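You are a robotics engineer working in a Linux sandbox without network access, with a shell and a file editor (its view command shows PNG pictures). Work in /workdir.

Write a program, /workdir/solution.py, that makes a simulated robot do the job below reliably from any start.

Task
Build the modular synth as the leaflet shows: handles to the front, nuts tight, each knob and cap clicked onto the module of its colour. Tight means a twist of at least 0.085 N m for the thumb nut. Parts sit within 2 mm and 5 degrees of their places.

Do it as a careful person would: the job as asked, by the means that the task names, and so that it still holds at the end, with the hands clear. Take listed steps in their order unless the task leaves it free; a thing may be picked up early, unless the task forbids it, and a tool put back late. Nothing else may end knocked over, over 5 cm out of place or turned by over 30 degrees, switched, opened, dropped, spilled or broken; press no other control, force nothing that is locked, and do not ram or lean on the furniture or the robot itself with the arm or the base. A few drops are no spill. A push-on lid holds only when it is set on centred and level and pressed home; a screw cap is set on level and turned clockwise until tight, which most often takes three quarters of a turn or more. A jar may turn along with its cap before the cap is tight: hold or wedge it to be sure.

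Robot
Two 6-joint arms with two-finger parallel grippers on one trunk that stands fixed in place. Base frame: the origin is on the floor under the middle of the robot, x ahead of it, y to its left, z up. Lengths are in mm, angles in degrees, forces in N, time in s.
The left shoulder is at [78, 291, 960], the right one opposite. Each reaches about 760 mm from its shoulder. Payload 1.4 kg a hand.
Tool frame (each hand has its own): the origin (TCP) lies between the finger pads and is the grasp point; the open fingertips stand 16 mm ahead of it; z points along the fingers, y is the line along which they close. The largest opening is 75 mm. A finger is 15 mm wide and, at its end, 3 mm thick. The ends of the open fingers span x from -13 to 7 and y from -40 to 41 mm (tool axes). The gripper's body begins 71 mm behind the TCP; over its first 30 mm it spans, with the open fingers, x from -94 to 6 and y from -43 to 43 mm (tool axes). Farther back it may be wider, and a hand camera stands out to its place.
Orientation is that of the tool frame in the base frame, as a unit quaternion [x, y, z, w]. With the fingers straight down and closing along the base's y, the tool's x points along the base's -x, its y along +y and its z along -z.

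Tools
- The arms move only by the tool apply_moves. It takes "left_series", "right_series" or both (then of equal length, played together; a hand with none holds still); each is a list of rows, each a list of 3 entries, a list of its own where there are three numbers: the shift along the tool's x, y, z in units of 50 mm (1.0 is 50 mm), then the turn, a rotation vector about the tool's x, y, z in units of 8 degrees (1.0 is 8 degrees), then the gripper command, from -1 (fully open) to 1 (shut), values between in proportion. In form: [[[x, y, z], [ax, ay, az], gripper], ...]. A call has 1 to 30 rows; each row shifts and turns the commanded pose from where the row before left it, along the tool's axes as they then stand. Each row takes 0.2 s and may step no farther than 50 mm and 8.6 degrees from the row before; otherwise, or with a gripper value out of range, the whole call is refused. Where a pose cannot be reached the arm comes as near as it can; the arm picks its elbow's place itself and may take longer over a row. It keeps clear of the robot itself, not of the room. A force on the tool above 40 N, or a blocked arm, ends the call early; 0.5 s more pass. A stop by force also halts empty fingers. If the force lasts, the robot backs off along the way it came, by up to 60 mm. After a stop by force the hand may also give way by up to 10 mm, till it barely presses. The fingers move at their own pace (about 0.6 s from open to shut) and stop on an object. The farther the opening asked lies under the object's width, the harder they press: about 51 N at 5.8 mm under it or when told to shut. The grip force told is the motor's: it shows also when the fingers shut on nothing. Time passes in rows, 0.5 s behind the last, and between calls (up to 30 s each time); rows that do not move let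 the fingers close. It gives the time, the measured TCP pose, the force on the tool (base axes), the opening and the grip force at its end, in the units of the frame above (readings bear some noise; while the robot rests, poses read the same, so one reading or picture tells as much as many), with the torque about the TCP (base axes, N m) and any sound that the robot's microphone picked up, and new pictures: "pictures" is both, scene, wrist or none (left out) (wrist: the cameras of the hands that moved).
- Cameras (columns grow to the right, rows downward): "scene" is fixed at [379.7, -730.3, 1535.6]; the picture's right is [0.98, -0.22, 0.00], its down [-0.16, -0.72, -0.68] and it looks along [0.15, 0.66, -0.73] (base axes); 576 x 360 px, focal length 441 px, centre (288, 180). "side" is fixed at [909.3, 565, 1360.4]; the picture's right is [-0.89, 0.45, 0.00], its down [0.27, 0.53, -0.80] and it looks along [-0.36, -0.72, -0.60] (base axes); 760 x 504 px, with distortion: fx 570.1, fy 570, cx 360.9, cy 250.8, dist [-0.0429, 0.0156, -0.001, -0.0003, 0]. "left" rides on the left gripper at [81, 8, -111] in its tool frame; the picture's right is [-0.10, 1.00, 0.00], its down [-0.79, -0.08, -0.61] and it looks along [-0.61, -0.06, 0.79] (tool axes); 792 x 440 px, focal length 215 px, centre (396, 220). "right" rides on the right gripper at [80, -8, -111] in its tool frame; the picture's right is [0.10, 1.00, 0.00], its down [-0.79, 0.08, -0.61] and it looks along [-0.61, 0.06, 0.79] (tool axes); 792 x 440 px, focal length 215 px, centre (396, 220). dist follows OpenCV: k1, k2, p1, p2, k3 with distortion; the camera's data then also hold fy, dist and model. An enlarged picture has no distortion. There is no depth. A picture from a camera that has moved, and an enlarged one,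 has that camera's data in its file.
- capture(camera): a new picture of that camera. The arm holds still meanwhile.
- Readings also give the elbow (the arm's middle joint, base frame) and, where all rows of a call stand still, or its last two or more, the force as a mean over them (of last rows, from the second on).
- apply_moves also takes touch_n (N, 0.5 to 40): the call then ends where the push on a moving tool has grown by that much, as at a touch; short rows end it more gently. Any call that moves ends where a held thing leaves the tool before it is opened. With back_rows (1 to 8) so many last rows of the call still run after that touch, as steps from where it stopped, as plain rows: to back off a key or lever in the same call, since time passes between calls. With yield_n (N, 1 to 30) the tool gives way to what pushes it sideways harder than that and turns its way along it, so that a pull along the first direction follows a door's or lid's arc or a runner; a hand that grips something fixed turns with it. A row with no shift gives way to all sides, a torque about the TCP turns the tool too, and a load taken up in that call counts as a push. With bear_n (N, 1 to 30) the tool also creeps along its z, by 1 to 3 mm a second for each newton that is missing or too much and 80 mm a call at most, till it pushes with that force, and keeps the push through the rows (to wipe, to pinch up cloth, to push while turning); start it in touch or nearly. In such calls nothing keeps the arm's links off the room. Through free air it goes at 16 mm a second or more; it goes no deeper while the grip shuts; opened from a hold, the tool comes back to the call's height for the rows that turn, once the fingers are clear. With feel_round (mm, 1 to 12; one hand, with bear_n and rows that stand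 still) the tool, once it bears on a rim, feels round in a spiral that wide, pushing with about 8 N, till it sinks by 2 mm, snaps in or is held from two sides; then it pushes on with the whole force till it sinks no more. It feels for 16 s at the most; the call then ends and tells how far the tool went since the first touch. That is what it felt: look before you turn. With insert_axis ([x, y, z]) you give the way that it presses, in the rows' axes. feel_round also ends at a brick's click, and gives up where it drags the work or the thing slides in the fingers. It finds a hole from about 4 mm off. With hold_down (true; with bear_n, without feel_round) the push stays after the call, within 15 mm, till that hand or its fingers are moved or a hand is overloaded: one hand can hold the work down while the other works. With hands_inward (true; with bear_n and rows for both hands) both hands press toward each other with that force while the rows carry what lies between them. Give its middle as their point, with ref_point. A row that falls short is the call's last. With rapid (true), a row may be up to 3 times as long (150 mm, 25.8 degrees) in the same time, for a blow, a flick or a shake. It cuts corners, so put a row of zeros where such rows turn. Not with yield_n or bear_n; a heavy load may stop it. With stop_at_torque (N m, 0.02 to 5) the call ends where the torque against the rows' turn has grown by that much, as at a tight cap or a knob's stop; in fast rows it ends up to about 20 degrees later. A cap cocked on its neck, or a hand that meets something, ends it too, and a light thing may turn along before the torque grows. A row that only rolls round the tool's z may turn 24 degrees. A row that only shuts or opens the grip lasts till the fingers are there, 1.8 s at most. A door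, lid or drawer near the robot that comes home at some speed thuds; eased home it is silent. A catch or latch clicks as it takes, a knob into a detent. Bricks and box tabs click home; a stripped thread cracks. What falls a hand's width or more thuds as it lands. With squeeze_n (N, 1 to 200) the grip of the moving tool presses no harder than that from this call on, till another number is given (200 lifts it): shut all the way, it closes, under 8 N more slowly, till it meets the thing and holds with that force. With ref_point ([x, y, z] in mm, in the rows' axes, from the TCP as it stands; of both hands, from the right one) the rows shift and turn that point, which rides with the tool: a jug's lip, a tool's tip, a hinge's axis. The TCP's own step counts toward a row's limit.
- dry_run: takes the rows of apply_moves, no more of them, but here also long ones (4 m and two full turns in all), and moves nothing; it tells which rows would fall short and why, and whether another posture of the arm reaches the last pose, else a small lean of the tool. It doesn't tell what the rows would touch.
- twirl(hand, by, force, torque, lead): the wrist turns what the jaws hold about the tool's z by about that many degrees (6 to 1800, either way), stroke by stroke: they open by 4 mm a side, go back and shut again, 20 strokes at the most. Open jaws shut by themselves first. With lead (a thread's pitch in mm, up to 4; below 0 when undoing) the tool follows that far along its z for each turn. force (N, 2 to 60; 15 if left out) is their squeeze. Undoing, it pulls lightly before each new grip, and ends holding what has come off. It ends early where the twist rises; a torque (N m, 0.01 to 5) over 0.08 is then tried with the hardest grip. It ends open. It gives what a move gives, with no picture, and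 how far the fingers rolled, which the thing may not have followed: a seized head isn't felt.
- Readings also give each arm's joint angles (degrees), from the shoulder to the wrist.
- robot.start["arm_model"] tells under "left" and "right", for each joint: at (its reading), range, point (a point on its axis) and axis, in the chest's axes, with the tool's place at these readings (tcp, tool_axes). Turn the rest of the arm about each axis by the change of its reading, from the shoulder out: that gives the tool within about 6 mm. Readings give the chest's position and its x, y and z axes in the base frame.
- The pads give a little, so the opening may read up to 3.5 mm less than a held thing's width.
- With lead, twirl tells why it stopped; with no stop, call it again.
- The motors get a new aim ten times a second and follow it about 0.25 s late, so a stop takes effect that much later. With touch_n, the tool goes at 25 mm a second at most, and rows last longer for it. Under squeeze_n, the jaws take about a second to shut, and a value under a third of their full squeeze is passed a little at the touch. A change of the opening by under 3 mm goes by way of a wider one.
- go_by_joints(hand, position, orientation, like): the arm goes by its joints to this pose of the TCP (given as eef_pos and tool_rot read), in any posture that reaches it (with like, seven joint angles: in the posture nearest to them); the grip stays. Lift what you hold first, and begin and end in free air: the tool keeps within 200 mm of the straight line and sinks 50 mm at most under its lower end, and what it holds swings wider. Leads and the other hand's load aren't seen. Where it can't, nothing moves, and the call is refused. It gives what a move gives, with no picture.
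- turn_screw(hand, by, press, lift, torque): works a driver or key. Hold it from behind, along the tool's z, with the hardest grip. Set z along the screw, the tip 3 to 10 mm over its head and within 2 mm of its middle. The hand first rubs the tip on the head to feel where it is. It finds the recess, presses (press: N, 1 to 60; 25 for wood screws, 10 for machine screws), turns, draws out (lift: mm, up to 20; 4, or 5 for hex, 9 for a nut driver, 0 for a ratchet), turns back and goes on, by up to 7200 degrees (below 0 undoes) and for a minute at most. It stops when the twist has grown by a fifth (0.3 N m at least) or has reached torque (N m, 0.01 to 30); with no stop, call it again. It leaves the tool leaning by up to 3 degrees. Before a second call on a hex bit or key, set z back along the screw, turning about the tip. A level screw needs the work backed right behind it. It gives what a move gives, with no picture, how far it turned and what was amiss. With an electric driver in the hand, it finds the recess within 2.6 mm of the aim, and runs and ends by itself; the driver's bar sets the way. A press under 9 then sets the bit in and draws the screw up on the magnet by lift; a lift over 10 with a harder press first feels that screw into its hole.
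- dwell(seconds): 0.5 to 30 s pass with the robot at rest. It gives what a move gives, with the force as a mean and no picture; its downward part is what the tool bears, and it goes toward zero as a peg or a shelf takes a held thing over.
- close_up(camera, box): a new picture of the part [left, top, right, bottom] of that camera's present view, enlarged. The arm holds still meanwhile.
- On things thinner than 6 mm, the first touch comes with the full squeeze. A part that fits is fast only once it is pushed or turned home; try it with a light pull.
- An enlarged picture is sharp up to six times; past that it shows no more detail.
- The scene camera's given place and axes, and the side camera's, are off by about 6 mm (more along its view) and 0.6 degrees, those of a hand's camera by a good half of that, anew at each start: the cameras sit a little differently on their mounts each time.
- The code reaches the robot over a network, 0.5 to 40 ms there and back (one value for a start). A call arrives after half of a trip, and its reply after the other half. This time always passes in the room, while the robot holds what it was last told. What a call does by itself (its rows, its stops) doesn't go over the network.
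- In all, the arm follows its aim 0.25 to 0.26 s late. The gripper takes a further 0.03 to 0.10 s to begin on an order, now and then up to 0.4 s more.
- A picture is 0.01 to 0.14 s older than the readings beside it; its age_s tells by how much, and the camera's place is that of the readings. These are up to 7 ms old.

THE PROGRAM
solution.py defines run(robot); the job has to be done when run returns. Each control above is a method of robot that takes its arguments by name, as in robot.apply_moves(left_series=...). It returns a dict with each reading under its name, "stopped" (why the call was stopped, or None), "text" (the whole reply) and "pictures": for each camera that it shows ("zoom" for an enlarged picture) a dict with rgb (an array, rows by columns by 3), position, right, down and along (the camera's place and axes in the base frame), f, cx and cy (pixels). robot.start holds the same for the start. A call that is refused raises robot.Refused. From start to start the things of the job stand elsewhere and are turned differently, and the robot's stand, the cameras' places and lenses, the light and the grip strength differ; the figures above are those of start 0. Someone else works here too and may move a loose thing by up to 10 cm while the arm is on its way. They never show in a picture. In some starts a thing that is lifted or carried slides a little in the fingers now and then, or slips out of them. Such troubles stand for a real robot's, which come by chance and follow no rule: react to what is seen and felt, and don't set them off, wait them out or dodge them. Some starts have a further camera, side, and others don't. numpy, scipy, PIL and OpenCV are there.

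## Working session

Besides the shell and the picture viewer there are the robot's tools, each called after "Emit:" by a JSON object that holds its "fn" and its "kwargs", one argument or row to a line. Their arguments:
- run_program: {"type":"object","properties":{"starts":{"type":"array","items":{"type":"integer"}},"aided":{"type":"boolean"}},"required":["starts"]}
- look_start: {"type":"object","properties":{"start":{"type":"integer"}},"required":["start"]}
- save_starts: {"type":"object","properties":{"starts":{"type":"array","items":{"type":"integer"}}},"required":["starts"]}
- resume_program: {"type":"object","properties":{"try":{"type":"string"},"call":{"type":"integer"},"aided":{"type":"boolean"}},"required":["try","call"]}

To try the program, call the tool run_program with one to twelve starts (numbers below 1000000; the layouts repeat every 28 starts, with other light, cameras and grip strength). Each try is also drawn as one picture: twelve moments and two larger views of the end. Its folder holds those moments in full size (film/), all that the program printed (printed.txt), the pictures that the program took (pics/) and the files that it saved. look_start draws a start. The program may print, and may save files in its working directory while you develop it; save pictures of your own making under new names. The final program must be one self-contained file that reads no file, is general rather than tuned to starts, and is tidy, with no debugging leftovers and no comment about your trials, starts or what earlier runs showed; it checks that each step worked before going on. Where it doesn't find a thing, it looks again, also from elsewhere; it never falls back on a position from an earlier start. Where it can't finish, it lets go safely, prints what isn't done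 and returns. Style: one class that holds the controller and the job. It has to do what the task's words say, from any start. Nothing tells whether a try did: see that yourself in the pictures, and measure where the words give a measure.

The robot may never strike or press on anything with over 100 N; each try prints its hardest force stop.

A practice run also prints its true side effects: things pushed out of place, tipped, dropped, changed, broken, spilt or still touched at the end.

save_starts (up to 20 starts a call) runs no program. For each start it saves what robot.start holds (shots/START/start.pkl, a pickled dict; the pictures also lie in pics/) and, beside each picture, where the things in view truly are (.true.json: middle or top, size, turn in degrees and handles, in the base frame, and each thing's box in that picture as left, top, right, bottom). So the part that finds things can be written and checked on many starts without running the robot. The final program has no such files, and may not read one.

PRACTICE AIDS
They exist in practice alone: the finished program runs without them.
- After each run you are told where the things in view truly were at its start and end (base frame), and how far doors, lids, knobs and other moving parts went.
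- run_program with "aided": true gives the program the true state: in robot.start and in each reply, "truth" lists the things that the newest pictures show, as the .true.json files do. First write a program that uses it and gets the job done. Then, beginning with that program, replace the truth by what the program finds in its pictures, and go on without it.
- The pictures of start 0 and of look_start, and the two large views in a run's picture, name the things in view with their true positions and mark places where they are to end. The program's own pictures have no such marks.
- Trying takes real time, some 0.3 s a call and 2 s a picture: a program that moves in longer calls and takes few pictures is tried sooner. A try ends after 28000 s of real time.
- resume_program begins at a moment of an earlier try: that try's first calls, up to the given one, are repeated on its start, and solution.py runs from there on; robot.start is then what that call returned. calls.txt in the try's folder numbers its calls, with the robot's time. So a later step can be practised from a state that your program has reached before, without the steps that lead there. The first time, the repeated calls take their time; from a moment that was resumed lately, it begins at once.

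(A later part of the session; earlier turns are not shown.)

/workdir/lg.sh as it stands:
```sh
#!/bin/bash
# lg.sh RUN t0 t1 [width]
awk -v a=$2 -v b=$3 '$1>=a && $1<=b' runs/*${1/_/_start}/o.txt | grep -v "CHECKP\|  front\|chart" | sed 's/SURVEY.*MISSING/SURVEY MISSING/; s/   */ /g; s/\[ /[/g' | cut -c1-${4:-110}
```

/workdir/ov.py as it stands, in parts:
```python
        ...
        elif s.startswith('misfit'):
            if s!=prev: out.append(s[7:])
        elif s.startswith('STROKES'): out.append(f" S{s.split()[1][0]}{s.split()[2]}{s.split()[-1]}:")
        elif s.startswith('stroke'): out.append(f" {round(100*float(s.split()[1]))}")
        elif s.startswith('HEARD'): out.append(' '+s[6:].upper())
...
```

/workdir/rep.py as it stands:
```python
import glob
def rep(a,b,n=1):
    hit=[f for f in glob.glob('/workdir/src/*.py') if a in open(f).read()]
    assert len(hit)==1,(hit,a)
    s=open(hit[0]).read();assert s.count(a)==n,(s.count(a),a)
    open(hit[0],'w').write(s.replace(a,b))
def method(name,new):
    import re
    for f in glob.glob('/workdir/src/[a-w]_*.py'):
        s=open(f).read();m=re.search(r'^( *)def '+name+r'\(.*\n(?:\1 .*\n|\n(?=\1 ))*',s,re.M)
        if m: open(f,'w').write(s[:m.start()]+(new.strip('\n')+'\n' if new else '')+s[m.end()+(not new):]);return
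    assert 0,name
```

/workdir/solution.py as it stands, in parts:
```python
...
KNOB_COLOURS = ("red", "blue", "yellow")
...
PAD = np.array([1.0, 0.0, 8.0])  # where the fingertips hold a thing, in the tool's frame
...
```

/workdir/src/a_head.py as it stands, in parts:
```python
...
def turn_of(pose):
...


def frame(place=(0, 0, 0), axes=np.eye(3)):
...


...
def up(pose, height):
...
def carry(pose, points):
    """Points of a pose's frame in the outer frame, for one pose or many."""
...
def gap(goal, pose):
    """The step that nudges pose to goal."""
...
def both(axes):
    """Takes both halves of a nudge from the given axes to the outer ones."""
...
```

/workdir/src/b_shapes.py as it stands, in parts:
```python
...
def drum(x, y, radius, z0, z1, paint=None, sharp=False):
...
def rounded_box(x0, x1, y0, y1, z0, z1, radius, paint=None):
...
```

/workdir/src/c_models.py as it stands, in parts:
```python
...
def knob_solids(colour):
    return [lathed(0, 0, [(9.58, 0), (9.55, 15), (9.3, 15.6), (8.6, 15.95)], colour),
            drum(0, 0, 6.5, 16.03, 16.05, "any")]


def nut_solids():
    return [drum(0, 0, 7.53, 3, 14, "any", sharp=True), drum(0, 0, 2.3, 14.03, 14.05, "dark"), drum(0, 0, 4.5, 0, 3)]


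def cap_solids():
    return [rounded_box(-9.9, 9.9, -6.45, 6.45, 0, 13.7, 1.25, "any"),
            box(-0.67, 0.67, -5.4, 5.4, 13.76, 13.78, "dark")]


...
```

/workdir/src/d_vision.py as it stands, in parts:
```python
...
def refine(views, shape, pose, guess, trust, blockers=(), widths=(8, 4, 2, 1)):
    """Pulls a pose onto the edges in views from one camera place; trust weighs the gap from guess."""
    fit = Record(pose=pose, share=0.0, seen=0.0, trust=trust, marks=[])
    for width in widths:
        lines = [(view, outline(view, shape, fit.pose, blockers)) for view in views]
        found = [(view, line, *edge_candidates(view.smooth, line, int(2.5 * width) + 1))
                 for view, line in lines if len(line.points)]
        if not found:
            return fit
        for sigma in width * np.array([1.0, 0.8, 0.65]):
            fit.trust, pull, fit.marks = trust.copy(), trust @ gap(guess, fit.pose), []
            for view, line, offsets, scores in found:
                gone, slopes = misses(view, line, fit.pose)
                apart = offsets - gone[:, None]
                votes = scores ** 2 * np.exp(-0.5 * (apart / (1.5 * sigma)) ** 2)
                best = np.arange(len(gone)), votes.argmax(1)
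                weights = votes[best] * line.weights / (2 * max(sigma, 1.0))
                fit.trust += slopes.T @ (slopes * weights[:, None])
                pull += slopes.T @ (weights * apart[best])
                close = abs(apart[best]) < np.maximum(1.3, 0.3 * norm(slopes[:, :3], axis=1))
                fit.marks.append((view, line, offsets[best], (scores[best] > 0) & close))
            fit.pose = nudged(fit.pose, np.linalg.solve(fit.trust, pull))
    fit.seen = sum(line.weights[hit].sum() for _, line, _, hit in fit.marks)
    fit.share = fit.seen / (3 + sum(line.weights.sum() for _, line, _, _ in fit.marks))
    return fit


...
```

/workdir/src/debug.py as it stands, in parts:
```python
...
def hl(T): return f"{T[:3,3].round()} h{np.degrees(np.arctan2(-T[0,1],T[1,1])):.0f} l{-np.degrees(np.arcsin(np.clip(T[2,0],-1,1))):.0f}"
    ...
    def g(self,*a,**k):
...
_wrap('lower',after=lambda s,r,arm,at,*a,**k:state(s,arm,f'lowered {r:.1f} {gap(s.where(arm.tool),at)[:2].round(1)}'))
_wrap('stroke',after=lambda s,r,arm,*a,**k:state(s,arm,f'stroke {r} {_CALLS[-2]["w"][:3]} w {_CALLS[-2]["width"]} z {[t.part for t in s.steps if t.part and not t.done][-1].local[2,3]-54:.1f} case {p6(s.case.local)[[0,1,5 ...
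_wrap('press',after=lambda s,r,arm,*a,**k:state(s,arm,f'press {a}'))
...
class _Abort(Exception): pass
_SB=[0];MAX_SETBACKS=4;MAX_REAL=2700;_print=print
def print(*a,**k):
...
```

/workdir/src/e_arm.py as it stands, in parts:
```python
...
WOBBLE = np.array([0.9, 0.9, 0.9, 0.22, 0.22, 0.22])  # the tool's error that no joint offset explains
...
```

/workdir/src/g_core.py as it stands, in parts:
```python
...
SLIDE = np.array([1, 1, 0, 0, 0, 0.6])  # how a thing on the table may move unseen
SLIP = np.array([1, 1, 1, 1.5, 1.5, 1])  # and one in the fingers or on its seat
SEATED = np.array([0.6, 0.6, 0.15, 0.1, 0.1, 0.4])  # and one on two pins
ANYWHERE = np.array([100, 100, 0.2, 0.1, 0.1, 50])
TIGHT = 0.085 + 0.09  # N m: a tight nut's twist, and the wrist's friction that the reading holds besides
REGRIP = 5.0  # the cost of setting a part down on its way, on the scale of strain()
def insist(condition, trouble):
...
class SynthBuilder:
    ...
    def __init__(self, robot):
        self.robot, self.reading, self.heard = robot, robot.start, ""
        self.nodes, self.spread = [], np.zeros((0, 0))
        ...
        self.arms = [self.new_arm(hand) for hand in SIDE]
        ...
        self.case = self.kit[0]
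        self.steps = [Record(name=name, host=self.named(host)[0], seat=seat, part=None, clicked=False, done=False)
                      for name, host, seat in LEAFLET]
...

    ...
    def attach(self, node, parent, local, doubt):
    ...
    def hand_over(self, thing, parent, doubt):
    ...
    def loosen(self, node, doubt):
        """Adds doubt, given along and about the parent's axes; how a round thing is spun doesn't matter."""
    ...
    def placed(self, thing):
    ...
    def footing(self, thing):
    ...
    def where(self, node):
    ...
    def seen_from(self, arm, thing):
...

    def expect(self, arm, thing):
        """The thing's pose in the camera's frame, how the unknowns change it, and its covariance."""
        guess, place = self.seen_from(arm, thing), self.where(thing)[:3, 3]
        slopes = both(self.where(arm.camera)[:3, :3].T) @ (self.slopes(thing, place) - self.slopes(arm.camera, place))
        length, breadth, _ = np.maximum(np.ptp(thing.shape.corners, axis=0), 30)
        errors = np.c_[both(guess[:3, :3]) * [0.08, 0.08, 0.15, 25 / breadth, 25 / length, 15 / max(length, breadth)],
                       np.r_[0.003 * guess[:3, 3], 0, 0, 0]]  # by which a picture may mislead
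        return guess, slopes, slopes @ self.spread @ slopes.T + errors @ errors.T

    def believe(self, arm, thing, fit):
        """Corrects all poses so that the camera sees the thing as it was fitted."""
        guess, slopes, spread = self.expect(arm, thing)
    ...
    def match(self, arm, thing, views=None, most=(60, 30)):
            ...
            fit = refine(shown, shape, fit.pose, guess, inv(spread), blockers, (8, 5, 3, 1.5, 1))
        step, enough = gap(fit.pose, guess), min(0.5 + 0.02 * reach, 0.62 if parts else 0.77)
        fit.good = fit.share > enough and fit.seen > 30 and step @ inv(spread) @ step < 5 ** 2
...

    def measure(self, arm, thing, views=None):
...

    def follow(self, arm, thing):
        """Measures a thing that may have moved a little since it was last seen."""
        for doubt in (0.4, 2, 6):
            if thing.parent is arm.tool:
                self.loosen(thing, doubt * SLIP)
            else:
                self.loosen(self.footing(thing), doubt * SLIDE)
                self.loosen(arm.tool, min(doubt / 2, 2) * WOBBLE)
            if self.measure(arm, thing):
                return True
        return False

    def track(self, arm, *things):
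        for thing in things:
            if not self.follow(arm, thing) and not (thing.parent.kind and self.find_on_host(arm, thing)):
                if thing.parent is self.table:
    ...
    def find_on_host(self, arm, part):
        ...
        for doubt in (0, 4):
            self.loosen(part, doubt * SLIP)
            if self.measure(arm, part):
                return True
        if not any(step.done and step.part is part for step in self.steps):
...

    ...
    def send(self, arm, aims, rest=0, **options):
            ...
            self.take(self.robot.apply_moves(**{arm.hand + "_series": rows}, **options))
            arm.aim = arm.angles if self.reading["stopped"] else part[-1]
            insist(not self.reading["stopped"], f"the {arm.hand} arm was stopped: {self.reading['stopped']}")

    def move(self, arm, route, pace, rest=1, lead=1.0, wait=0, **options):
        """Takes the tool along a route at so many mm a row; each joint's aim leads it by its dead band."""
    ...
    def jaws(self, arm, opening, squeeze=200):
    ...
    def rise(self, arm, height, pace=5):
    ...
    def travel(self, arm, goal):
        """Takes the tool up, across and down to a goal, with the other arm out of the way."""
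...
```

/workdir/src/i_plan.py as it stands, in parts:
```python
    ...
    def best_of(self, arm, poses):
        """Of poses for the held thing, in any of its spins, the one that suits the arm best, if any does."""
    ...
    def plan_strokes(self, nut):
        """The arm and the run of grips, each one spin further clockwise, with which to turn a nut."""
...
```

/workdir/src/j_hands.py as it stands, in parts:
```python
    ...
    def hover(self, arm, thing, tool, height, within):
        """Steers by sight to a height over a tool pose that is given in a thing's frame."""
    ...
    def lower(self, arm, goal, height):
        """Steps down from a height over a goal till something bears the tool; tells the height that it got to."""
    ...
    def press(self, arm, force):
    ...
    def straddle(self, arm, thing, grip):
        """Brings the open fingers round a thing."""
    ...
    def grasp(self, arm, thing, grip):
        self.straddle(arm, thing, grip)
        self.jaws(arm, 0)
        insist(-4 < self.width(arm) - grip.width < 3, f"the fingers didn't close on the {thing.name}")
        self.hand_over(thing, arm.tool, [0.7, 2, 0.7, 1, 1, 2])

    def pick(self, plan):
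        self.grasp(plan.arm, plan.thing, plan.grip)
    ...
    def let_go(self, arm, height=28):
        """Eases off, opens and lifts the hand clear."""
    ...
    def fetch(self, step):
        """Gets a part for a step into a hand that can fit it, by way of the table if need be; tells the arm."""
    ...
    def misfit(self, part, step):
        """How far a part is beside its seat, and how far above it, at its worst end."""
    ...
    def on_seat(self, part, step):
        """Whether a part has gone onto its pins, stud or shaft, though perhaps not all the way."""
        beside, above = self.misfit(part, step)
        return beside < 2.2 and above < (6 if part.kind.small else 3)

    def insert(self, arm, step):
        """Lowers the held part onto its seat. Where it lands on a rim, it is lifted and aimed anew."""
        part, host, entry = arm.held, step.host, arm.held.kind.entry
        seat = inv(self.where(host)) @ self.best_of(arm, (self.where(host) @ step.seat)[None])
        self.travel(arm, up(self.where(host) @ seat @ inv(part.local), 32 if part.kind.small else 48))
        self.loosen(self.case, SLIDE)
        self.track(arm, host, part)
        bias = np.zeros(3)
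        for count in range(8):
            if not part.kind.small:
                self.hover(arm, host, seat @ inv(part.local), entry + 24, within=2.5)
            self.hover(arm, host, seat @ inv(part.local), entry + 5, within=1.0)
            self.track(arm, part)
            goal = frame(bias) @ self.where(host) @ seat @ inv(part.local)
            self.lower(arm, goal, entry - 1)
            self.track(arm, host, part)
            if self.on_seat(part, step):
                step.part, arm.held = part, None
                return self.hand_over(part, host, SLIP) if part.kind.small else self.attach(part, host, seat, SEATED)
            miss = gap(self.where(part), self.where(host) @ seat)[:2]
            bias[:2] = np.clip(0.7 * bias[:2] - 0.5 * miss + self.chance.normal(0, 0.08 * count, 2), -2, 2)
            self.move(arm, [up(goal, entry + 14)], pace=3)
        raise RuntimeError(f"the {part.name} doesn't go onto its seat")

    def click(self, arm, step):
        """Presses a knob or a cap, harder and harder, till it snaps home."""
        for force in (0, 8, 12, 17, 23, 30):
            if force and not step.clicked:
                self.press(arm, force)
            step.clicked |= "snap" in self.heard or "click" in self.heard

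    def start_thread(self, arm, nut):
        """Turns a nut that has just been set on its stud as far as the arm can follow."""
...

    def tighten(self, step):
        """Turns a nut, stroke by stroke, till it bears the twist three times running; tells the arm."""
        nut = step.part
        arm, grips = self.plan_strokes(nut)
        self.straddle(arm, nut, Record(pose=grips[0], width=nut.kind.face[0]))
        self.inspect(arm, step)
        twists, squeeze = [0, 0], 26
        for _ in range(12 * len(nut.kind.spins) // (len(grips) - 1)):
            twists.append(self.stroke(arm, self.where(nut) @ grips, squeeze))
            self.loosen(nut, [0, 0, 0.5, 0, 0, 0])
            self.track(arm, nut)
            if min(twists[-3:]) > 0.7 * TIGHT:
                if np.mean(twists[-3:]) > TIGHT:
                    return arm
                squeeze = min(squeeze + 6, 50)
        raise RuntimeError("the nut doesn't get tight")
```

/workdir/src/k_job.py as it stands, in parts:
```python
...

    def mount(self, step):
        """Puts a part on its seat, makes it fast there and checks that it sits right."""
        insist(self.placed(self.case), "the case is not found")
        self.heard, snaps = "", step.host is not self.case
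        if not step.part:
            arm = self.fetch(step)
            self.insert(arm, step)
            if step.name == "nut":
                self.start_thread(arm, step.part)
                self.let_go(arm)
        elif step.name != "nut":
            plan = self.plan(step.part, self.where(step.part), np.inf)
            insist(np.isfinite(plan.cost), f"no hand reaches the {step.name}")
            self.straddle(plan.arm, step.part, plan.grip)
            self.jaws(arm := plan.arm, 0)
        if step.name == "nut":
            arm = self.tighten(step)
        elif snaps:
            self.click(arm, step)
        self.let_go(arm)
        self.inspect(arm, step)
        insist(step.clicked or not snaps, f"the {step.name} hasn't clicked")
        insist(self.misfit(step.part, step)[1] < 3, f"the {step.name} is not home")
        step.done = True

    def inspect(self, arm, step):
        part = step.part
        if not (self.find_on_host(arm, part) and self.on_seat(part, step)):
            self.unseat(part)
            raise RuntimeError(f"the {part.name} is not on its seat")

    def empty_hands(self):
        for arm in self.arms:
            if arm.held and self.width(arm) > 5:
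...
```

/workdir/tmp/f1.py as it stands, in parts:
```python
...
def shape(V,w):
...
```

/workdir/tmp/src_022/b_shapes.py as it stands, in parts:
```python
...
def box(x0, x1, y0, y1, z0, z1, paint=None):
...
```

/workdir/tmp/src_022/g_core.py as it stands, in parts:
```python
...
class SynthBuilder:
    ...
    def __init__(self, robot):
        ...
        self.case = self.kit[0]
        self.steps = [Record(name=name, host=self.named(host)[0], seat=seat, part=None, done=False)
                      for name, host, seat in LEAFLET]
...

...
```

```bash
cd /workdir; cat > tmp/e.py <<'EOF'
from rep import *
rep('rounded_box(-9.9, 9.9, -6.45, 6.45, 0, 13.7, 1.25, "any")','rounded_box(-9.97, 9.97, -6.53, 6.53, 0, 13.7, 1.25, "any")')
rep('box(-0.67, 0.67, -5.4, 5.4, 13.76, 13.78, "dark")','box(-0.69, 0.69, -5.5, 5.5, 13.76, 13.78, "dark")')
rep("drum(0, 0, 6.5, 16.03, 16.05,","drum(0, 0, 6.46, 16.13, 16.15,")
rep('drum(0, 0, 7.53, 3, 14, "any", sharp=True), drum(0, 0, 2.3,','drum(0, 0, 7.55, 3.1, 14, "any", sharp=True), drum(0, 0, 2.27,')
rep("""    fit.seen = sum(line.weights[hit].sum() for _, line, _, hit in fit.marks)
    fit.share = fit.seen / (3 + sum(line.weights.sum() for _, line, _, _ in fit.marks))
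    return fit
""","""    return scored(fit)


def scored(fit, ignored=()):
    \"\"\"Notes how much of a fit's outline lies on edges, leaving out some paints.\"\"\"
    weights = [(line.weights * ~np.isin(line.paints, ignored), hit) for _, line, _, hit in fit.marks]
    fit.seen = sum(weight[hit].sum() for weight, hit in weights)
    fit.share = fit.seen / (3 + sum(weight.sum() for weight, _ in weights))
    return fit
""")
rep("""        step, enough = gap""","""        if "knob" in thing.name and thing.parent is not self.table:  # it hardly shows on a panel of its own colour
            scored(fit, ignored=KNOB_COLOURS)
        step, enough = gap""")
rep("np.r_[0.003 * guess[:3, 3], 0, 0, 0]]","np.r_[(0.003 if length > 140 or breadth > 140 else 0.006) * guess[:3, 3], 0, 0, 0]]")
method("expect",'''
    def expect(self, arm, thing):
        """The thing's pose in the camera's frame, how the unknowns change it, and its covariance as a picture shows it."""
        guess, place = self.seen_from(arm, thing), self.where(thing)[:3, 3]
        slopes = both(self.where(arm.camera)[:3, :3].T) @ (self.slopes(thing, place) - self.slopes(arm.camera, place))
        length, breadth, _ = np.maximum(np.ptp(thing.shape.corners, axis=0), 30)
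        ranging = 0.003 if thing.shape.size > 80 else 0.006
        errors = np.c_[both(guess[:3, :3]) * [0.08, 0.08, 0.15, 25 / breadth, 25 / length, 15 / max(length, breadth)],
                       np.r_[ranging * guess[:3, 3], 0, 0, 0]]
        return guess, slopes, slopes @ self.spread @ slopes.T + errors @ errors.T
''')
method("follow",'''
    def follow(self, arm, thing):
        """Measures a thing that may have moved a little since it was last seen; a mounted module goes with the case."""
        if not thing.kind.small and any(step.done and step.part is thing for step in self.steps):
            thing = self.case
        for doubt in (0.4, 2, 6):
            if thing.parent is arm.tool:
                self.loosen(thing, doubt * SLIP)
            else:
                self.loosen(self.footing(thing), doubt * SLIDE)
                self.loosen(arm.tool, min(doubt / 2, 2) * WOBBLE)
            if self.measure(arm, thing):
                return True
        return False
''')
rep("""SLIP = np.array([1, 1, 1, 1.5, 1.5, 1])  # and one in the fingers or on its seat
SEATED = np.array([0.6, 0.6, 0.15, 0.1, 0.1, 0.4])  # and one on two pins
""","""SLIP = np.array([0.6, 0.4, 1.2, 1, 2, 1])  # one in the fingers
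LOOSE = np.array([1, 1, 1, 1.5, 1.5, 1])  # one that was let go on the synth
SEATED = np.array([0.5, 0.5, 0.15, 0.1, 0.1, 0.35])  # one that is home
""")
rep("""            self.loosen(part, doubt * SLIP)
            if self.measure(arm, part):
                return True""","""            self.loosen(part, doubt * LOOSE)
            if self.measure(arm, part):
                return True""")
rep("TIGHT = 0.085 + 0.09  # N m: a tight nut's twist, and the wrist's friction that the reading holds besides","TIGHT = 1.5 * 0.085  # N m: a tight nut's twist, with a margin")
rep("""            insist(not self.reading["stopped"], f"the {arm.hand} arm was stopped: {self.reading['stopped']}")
""","""            if stop and "stop_at_torque" in options and "force" not in stop:
                return
            insist(not stop, f"the {arm.hand} arm was stopped: {stop}")
""")
rep("""            arm.aim = arm.angles if self.reading["stopped"] else part[-1]
""","""            stop = self.reading["stopped"]
            arm.aim = arm.angles if stop else part[-1]
""")
rep("(6 if part.kind.small else 3)","(6 if part.kind.small else 4.3)")
rep("part=None, clicked=False, done=False","part=None, done=False")
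method("insert",'''
    def insert(self, arm, step):
        """Lowers the held part onto its seat. Where it lands on a rim, it is lifted and aimed anew."""
        part, host, entry = arm.held, step.host, arm.held.kind.entry
        seat = inv(self.where(host)) @ self.best_of(arm, (self.where(host) @ step.seat)[None])
        self.travel(arm, up(self.where(host) @ seat @ inv(part.local), 32 if part.kind.small else 48))
        self.loosen(self.case, SLIDE)
        self.track(arm, host, part)
        if host is not self.case:
            self.loosen(host, SEATED)
            self.measure(arm, host)
        bias = np.zeros(3)
        for count in range(8):
            if not part.kind.small and not count:
                self.hover(arm, host, seat @ inv(part.local), entry + 24, within=2.5)
            self.hover(arm, host, seat @ inv(part.local), entry + 5, within=1.0)
            self.track(arm, part)
            goal = frame(bias) @ self.where(host) @ seat @ inv(part.local)
            self.lower(arm, goal, entry - 1)
            if not self.snapped():
                self.track(arm, host, part)
            if self.snapped() or self.on_seat(part, step):
                step.part, arm.held = part, None
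                if part.kind.small and not self.snapped():
                    return self.hand_over(part, host, LOOSE)
                return self.attach(part, host, seat, SEATED)
            miss = gap(self.where(part), self.where(host) @ seat)[:2]
            bias[:2] = np.clip(0.7 * bias[:2] - 0.5 * miss + self.chance.normal(0, 0.08 * count, 2), -2, 2)
            self.move(arm, [up(self.where(arm.tool), 7), up(goal, entry + 14)], pace=3)
            self.track(arm, host, part)
        raise RuntimeError(f"the {part.name} doesn't go onto its seat")
''')
method("click",'''
    def snapped(self):
        return self.heard.rfind("snap") > self.heard.rfind("pop")

    def click(self, arm):
        """Presses a knob or a cap, harder and harder, till it snaps home."""
        for force in (10, 14, 19, 25, 31):
            if not self.snapped():
                self.press(arm, force)
''')
method("stroke",'''
    def stroke(self, arm, tools, twist):
        """Turns a nut through tool poses, or till it bears a twist, and goes back open; tells whether it bore it."""
        arm.opening = 0
        self.move(arm, tools[1:], pace=10, wait=1, squeeze_n=220 * twist, rapid=True, stop_at_torque=twist)
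        borne = any(word in str(self.reading["stopped"]) for word in ("torque", "twist"))
        reached = norm(turn_of(inv(self.where(arm.tool)) @ tools[1:]), axis=1).argmin()
        arm.opening = 26
        self.move(arm, tools[reached::-1], pace=10, rest=0, wait=1, squeeze_n=200, rapid=True)
        return borne
''')
method("tighten",'''
    def tighten(self, step):
        """Turns a nut, stroke by stroke, till it is down and has borne the twist twice running; tells the arm."""
        nut = step.part
        arm, grips = self.plan_strokes(nut)
        self.straddle(arm, nut, Record(pose=grips[0], width=nut.kind.face[0]))
        self.inspect(arm, step)
        twist, proofs = TIGHT, 0
        for _ in range(11 * len(nut.kind.spins) // (len(grips) - 1)):
            borne = self.stroke(arm, self.where(nut) @ grips, twist)
            self.loosen(nut, [0, 0, 0.5, 0, 0, 0])
            self.track(arm, nut)
            if borne:
                self.inspect(arm, step)
            down = self.misfit(nut, step)[1] < 1.3
            proofs = proofs + 1 if borne and down else 0
            twist = min(twist + 0.02, 1.6 * TIGHT) if borne and not down else twist
            if proofs == 2:
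                return arm
        raise RuntimeError("the nut doesn't get tight")
''')
method("mount",'''
    def mount(self, step):
        """Puts a part on its seat, makes it fast there and checks that it sits right."""
        insist(self.placed(self.case), "the case is not found")
        if not step.part:
            arm = self.fetch(step)
            self.heard = ""
            self.insert(arm, step)
            if step.name == "nut":
                self.start_thread(arm, step.part)
                self.let_go(arm)
        elif step.name != "nut":
            arm = self.take_again(step.part)
        if step.name == "nut":
            arm = self.tighten(step)
        elif step.host is not self.case:
            self.click(arm)
        self.let_go(arm)
        if not self.snapped():
            self.inspect(arm, step)
            insist(step.host is self.case, f"the {step.name} hasn't clicked")
            insist(self.misfit(step.part, step)[1] < 2, f"the {step.name} is not home")
        step.done = True

    def take_again(self, part):
        """Grips a part that is on its seat but not home, and presses it; tells the arm."""
        plan = self.plan(part, self.where(part), regrip=np.inf)
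        insist(np.isfinite(plan.cost), f"no hand reaches the {part.name}")
        self.straddle(plan.arm, part, plan.grip)
        self.jaws(plan.arm, 0)
        self.press(plan.arm, 7)
        return plan.arm
''')
rep("""        self.straddle(arm, thing, grip)
        self.jaws(arm, 0)
""","""        self.straddle(arm, thing, grip)
        if thing.name == "board":  # only the nearly shut fingers fit between its heat sink and its sockets
            self.jaws(arm, grip.width + 4)
            self.rise(arm, 11.5 - carry(grip.pose, [PAD])[0, 2], pace=3)
        self.jaws(arm, 0)
""")
rep("""f'stroke {r} {_CALLS[-2]["w"][:3]} w""","""f'stroke {_CALLS[-2]["w"][5]} {"T" if r else "-"} {hl(_CALLS[-2]["tool"]).split("]")[1]} w""")
EOF
python tmp/e.py; python tmp/pairs.py "cap|nut" 023_29 023_32 | sed 's/\[[^]]*\]//' | cut -c1-90
python - <<'EOF'
s=open('/workdir/ov.py').read()
s=s.replace("""out.append(f" {round(100*float(s.split()[1]))}")""","""out.append(f" {round(100*float(s.split()[1]))}"+s.split()[2].strip('-')[:1]+(g(r' z (\\S+)') if ' T ' in s else ''))""")
s=s.replace("if s!=prev: out","if s!=prev and not prev.startswith('stroke'): out")
open('/workdir/ov.py','w').write(s)
EOF
sed -i 's/MAX_SETBACKS=4;MAX_REAL=2700/MAX_SETBACKS=5;MAX_REAL=3600/' src/debug.py; ./mk.sh
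```

```text
29 253 nut h-18 l20  [-0.7  0.5  4.1 -0.1  0.   0.2] 0.73>0.73 0.90>0.94
29 328 nut h-33 l36  [ 0.8  0.1  7.6  0.4 -0.1  0.1] 0.83>0.84 0.78>0.92
29 332 nut h-33 l37  [-1.   1.3  5.  -0.2 -0.1  0.4] 0.85>0.83 0.72>0.92
29 389 cap h12 l32  [-1.3 -0.3  2.3 -0.5  0.6 -1.3] 0.87>0.99 0.97>0.97
29 404 cap h-78 l30  [ 0.1 -0.4  0.5 -1.9 -0.6  0.5] 0.85>0.93 0.98>0.94
29 417 nut h-17 l24  [-1.1  1.   4.3 -0.1 -0.1  0.5] 0.69>0.77 0.96>0.97
29 465 nut h-32 l32  [0.  0.8 3.9 0.2 0.6 0.3] 0.77>0.79 0.93>0.96
32 201 nut h-38 l13  [-0.9  0.1  4.8  0.1  0.1  0.1] 0.80>0.86 0.94>0.96
32 263 nut h23 l12  [-0.8 -0.1  4.5 -0.   0.5  0.2] 0.78>0.78 0.80>0.98
32 303 cap h-8 l21  [-0.5 -0.4  2.   0.3  0.6 -0.4] 0.90>0.90 0.98>0.97
32 319 cap h-97 l24  [-0.4 -0.2  1.4  0.8  0.   0.1] 0.86>0.96 0.98>0.98
32 331 nut h-38 l20  [-1.1  0.6  4.6  0.2  0.1  0. ] 0.83>0.89 0.94>0.97
32 440 nut h-38 l24  [-0.7  0.5  4.7  0.2  0.2  0.3] 0.82>0.86 0.94>0.95
```

```bash
cd /workdir && ls && wc -l src/*.py
```

```text
dev.py
dev_old.py
lg.sh
lv.py
mk.sh
mont.py
ov.py
ov.sh
pics
rep.py
res.py
runs
shots
solution.py
src
src_old
start0
tmp
   86 src/a_head.py
  108 src/b_shapes.py
  109 src/c_models.py
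  180 src/d_vision.py
  104 src/debug.py
   76 src/e_arm.py
  102 src/f_maps.py
  361 src/g_core.py
  142 src/h_survey.py
  123 src/i_plan.py
  183 src/j_hands.py
  118 src/k_job.py
 1692 total
```

```bash
cd /workdir && cat src/j_hands.py
```

```text
    # ------------------------------------------------------------ handling

    def hover(self, arm, thing, tool, height, within):
        """Steers by sight to a height over a tool pose that is given in a thing's frame."""
        for count in range(4):
            self.move(arm, [up(self.where(thing) @ tool, height)], pace=6, lead=0.7 if count else 1)
            insist(self.push(arm) < 3 * TOUCH, f"something is in the way to the {thing.name}")
            self.track(arm, thing)
            if norm(gap(self.where(thing) @ tool, self.where(arm.tool))[:2]) < within:
                return

    def lower(self, arm, goal, height):
        """Steps down from a height over a goal till something bears the tool; tells the height that it got to."""
        while True:
            self.move(arm, [up(goal, height)], pace=2, rest=0)
            reached = self.where(arm.tool)[2, 3] - goal[2, 3]
            if self.push(arm) > TOUCH + 2 * (reached > 1.5) or height < -7:
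                return reached
            height -= 1.5 if self.push(arm) > TOUCH - 1 else 3

    def press(self, arm, force):
        self.send(arm, np.linspace(arm.aim, arm.angles + force * lead_to_press(arm.angles), 4)[1:], rest=1)

    def straddle(self, arm, thing, grip):
        """Brings the open fingers round a thing."""
        arm.opening = grip.width + SPARE
        self.travel(arm, up(self.where(thing) @ grip.pose, 42))
        self.loosen(self.footing(thing), 1.5 * SLIDE)
        self.track(arm, thing)
        self.hover(arm, thing, grip.pose, 17, within=2.5)
        self.hover(arm, thing, grip.pose, 1, within=1.8)

    def grasp(self, arm, thing, grip):
        self.straddle(arm, thing, grip)
        if thing.name == "board":  # only the nearly shut fingers fit between its heat sink and its sockets
            self.jaws(arm, grip.width + 4)
            self.rise(arm, 11.5 - carry(grip.pose, [PAD])[0, 2], pace=3)
        self.jaws(arm, 0)
        insist(-4 < self.width(arm) - grip.width < 3, f"the fingers didn't close on the {thing.name}")
        self.hand_over(thing, arm.tool, [0.7, 2, 0.7, 1, 1, 2])

    def pick(self, plan):
        self.grasp(plan.arm, plan.thing, plan.grip)
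        plan.arm.held = plan.thing
        self.rise(plan.arm, 14)
        self.track(plan.arm, plan.thing)

    def let_go(self, arm, height=28):
        """Eases off, opens and lifts the hand clear."""
        self.send(arm, [arm.angles])
        arm.held = None
        self.jaws(arm, self.width(arm) + 7)
        self.rise(arm, height - 10, pace=4)
        arm.opening = min(arm.opening + 20, 75)
        self.rise(arm, 10)

    def leave_on_table(self, arm, thing):
        pose = self.where(thing)
        self.attach(thing, self.table, level(*pose[:2, 3], 0, yaw_of(pose)), [2, 2, 0.2, 0.1, 0.1, 2])
        self.let_go(arm)

    def set_down(self, arm, rests):
        """Stands the held thing on the table, at the best of some rests."""
        thing = arm.held
        rest = self.best_of(arm, rests)
        self.travel(arm, up(rest @ inv(thing.local), 25))
        height = 4 if self.follow(arm, thing) else 20
        self.move(arm, [up(rest @ inv(thing.local), height + 4)], pace=6, rest=0)
        self.lower(arm, rest @ inv(thing.local), height - 3)
        self.leave_on_table(arm, thing)

    def shift(self, plan):
        self.pick(plan)
        self.set_down(plan.arm, plan.rest[None])
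        self.track(plan.arm, plan.thing)

    def fetch(self, step):
        """Gets a part for a step into a hand that can fit it, by way of the table if need be; tells the arm."""
        seat = self.where(step.host) @ step.seat
        parts = [part for part in self.named(step.name) if self.placed(part) and all(part is not s.part for s in self.steps)]
        parts = [part for part in parts if part.parent.kind] or parts  # one that lies on the synth may be in the way
        insist(parts, f"no {step.name} is found")
        for count in range(6):
            plan = min((self.plan(part, seat, REGRIP * 1.5 ** count) for part in parts), key=lambda plan: plan.cost)
            insist(np.isfinite(plan.cost), f"no hand can bring the {step.name} to its seat")
            if plan.rest is None:
                self.pick(plan)
                return plan.arm
            self.shift(plan)
        raise RuntimeError(f"no good grip on the {step.name} is found")

    def misfit(self, part, step):
        """How far a part is beside its seat, and how far above it, at its worst end."""
        pose = inv(self.where(step.host) @ step.seat) @ self.where(part)
        pose = min(pose @ part.kind.spins, key=lambda pose: abs(yaw_of(pose)))
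        ends = np.outer([-0.45, 0.45], np.diag(part.kind.face)[np.argmax(part.kind.face)]) * (not part.kind.round)
        offsets = carry(pose, ends) - ends
        return np.array([norm(offsets[:, :2], axis=1).max(), offsets[:, 2].max()])

    def on_seat(self, part, step):
        """Whether a part has gone onto its pins, stud or shaft, though perhaps not all the way."""
        beside, above = self.misfit(part, step)
        return beside < 2.2 and above < (6 if part.kind.small else 4.3)

    def insert(self, arm, step):
        """Lowers the held part onto its seat. Where it lands on a rim, it is lifted and aimed anew."""
        part, host, entry = arm.held, step.host, arm.held.kind.entry
        seat = inv(self.where(host)) @ self.best_of(arm, (self.where(host) @ step.seat)[None])
        self.travel(arm, up(self.where(host) @ seat @ inv(part.local), 32 if part.kind.small else 48))
        self.loosen(self.case, SLIDE)
        self.track(arm, host, part)
        if host is not self.case:
            self.loosen(host, SEATED)
            self.measure(arm, host)
        bias = np.zeros(3)
        for count in range(8):
            if not part.kind.small and not count:
                self.hover(arm, host, seat @ inv(part.local), entry + 24, within=2.5)
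            self.hover(arm, host, seat @ inv(part.local), entry + 5, within=1.0)
            self.track(arm, part)
            goal = frame(bias) @ self.where(host) @ seat @ inv(part.local)
            self.lower(arm, goal, entry - 1)
            if not self.snapped():
                self.track(arm, host, part)
            if self.snapped() or self.on_seat(part, step):
                step.part, arm.held = part, None
                if part.kind.small and not self.snapped():
                    return self.hand_over(part, host, LOOSE)
                return self.attach(part, host, seat, SEATED)
            miss = gap(self.where(part), self.where(host) @ seat)[:2]
            bias[:2] = np.clip(0.7 * bias[:2] - 0.5 * miss + self.chance.normal(0, 0.08 * count, 2), -2, 2)
            self.move(arm, [up(self.where(arm.tool), 7), up(goal, entry + 14)], pace=3)
            self.track(arm, host, part)
        raise RuntimeError(f"the {part.name} doesn't go onto its seat")

    def snapped(self):
        return self.heard.rfind("snap") > self.heard.rfind("pop")

    def click(self, arm):
        """Presses a knob or a cap, harder and harder, till it snaps home."""
        for force in (10, 14, 19, 25, 31):
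            if not self.snapped():
                self.press(arm, force)

    def start_thread(self, arm, nut):
        """Turns a nut that has just been set on its stud as far as the arm can follow."""
        place = self.where(nut)
        tools = up(place, -1.5) @ nut.kind.spins[1:9] @ inv(place) @ self.where(arm.tool)
        costs = self.crowding(tools, self.strain(arm, tools), 7, self.terrain(but=nut))
        count = np.cumprod(costs < 25).sum()
        if count:
            self.move(arm, tools[:count], pace=10)

    def stroke(self, arm, tools, twist):
        """Turns a nut through tool poses, or till it bears a twist, and goes back open; tells whether it bore it."""
        arm.opening = 0
        self.move(arm, tools[1:], pace=10, wait=1, squeeze_n=220 * twist, rapid=True, stop_at_torque=twist)
        borne = any(word in str(self.reading["stopped"]) for word in ("torque", "twist"))
        reached = norm(turn_of(inv(self.where(arm.tool)) @ tools[1:]), axis=1).argmin()
        arm.opening = 26
        self.move(arm, tools[reached::-1], pace=10, rest=0, wait=1, squeeze_n=200, rapid=True)
        return borne

    def tighten(self, step):
        """Turns a nut, stroke by stroke, till it is down and has borne the twist twice running; tells the arm."""
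        nut = step.part
        arm, grips = self.plan_strokes(nut)
        self.straddle(arm, nut, Record(pose=grips[0], width=nut.kind.face[0]))
        self.inspect(arm, step)
        twist, proofs = TIGHT, 0
        for _ in range(11 * len(nut.kind.spins) // (len(grips) - 1)):
            borne = self.stroke(arm, self.where(nut) @ grips, twist)
            self.loosen(nut, [0, 0, 0.5, 0, 0, 0])
            self.track(arm, nut)
            if borne:
                self.inspect(arm, step)
            down = self.misfit(nut, step)[1] < 1.3
            proofs = proofs + 1 if borne and down else 0
            twist = min(twist + 0.02, 1.6 * TIGHT) if borne and not down else twist
            if proofs == 2:
                return arm
        raise RuntimeError("the nut doesn't get tight")
```

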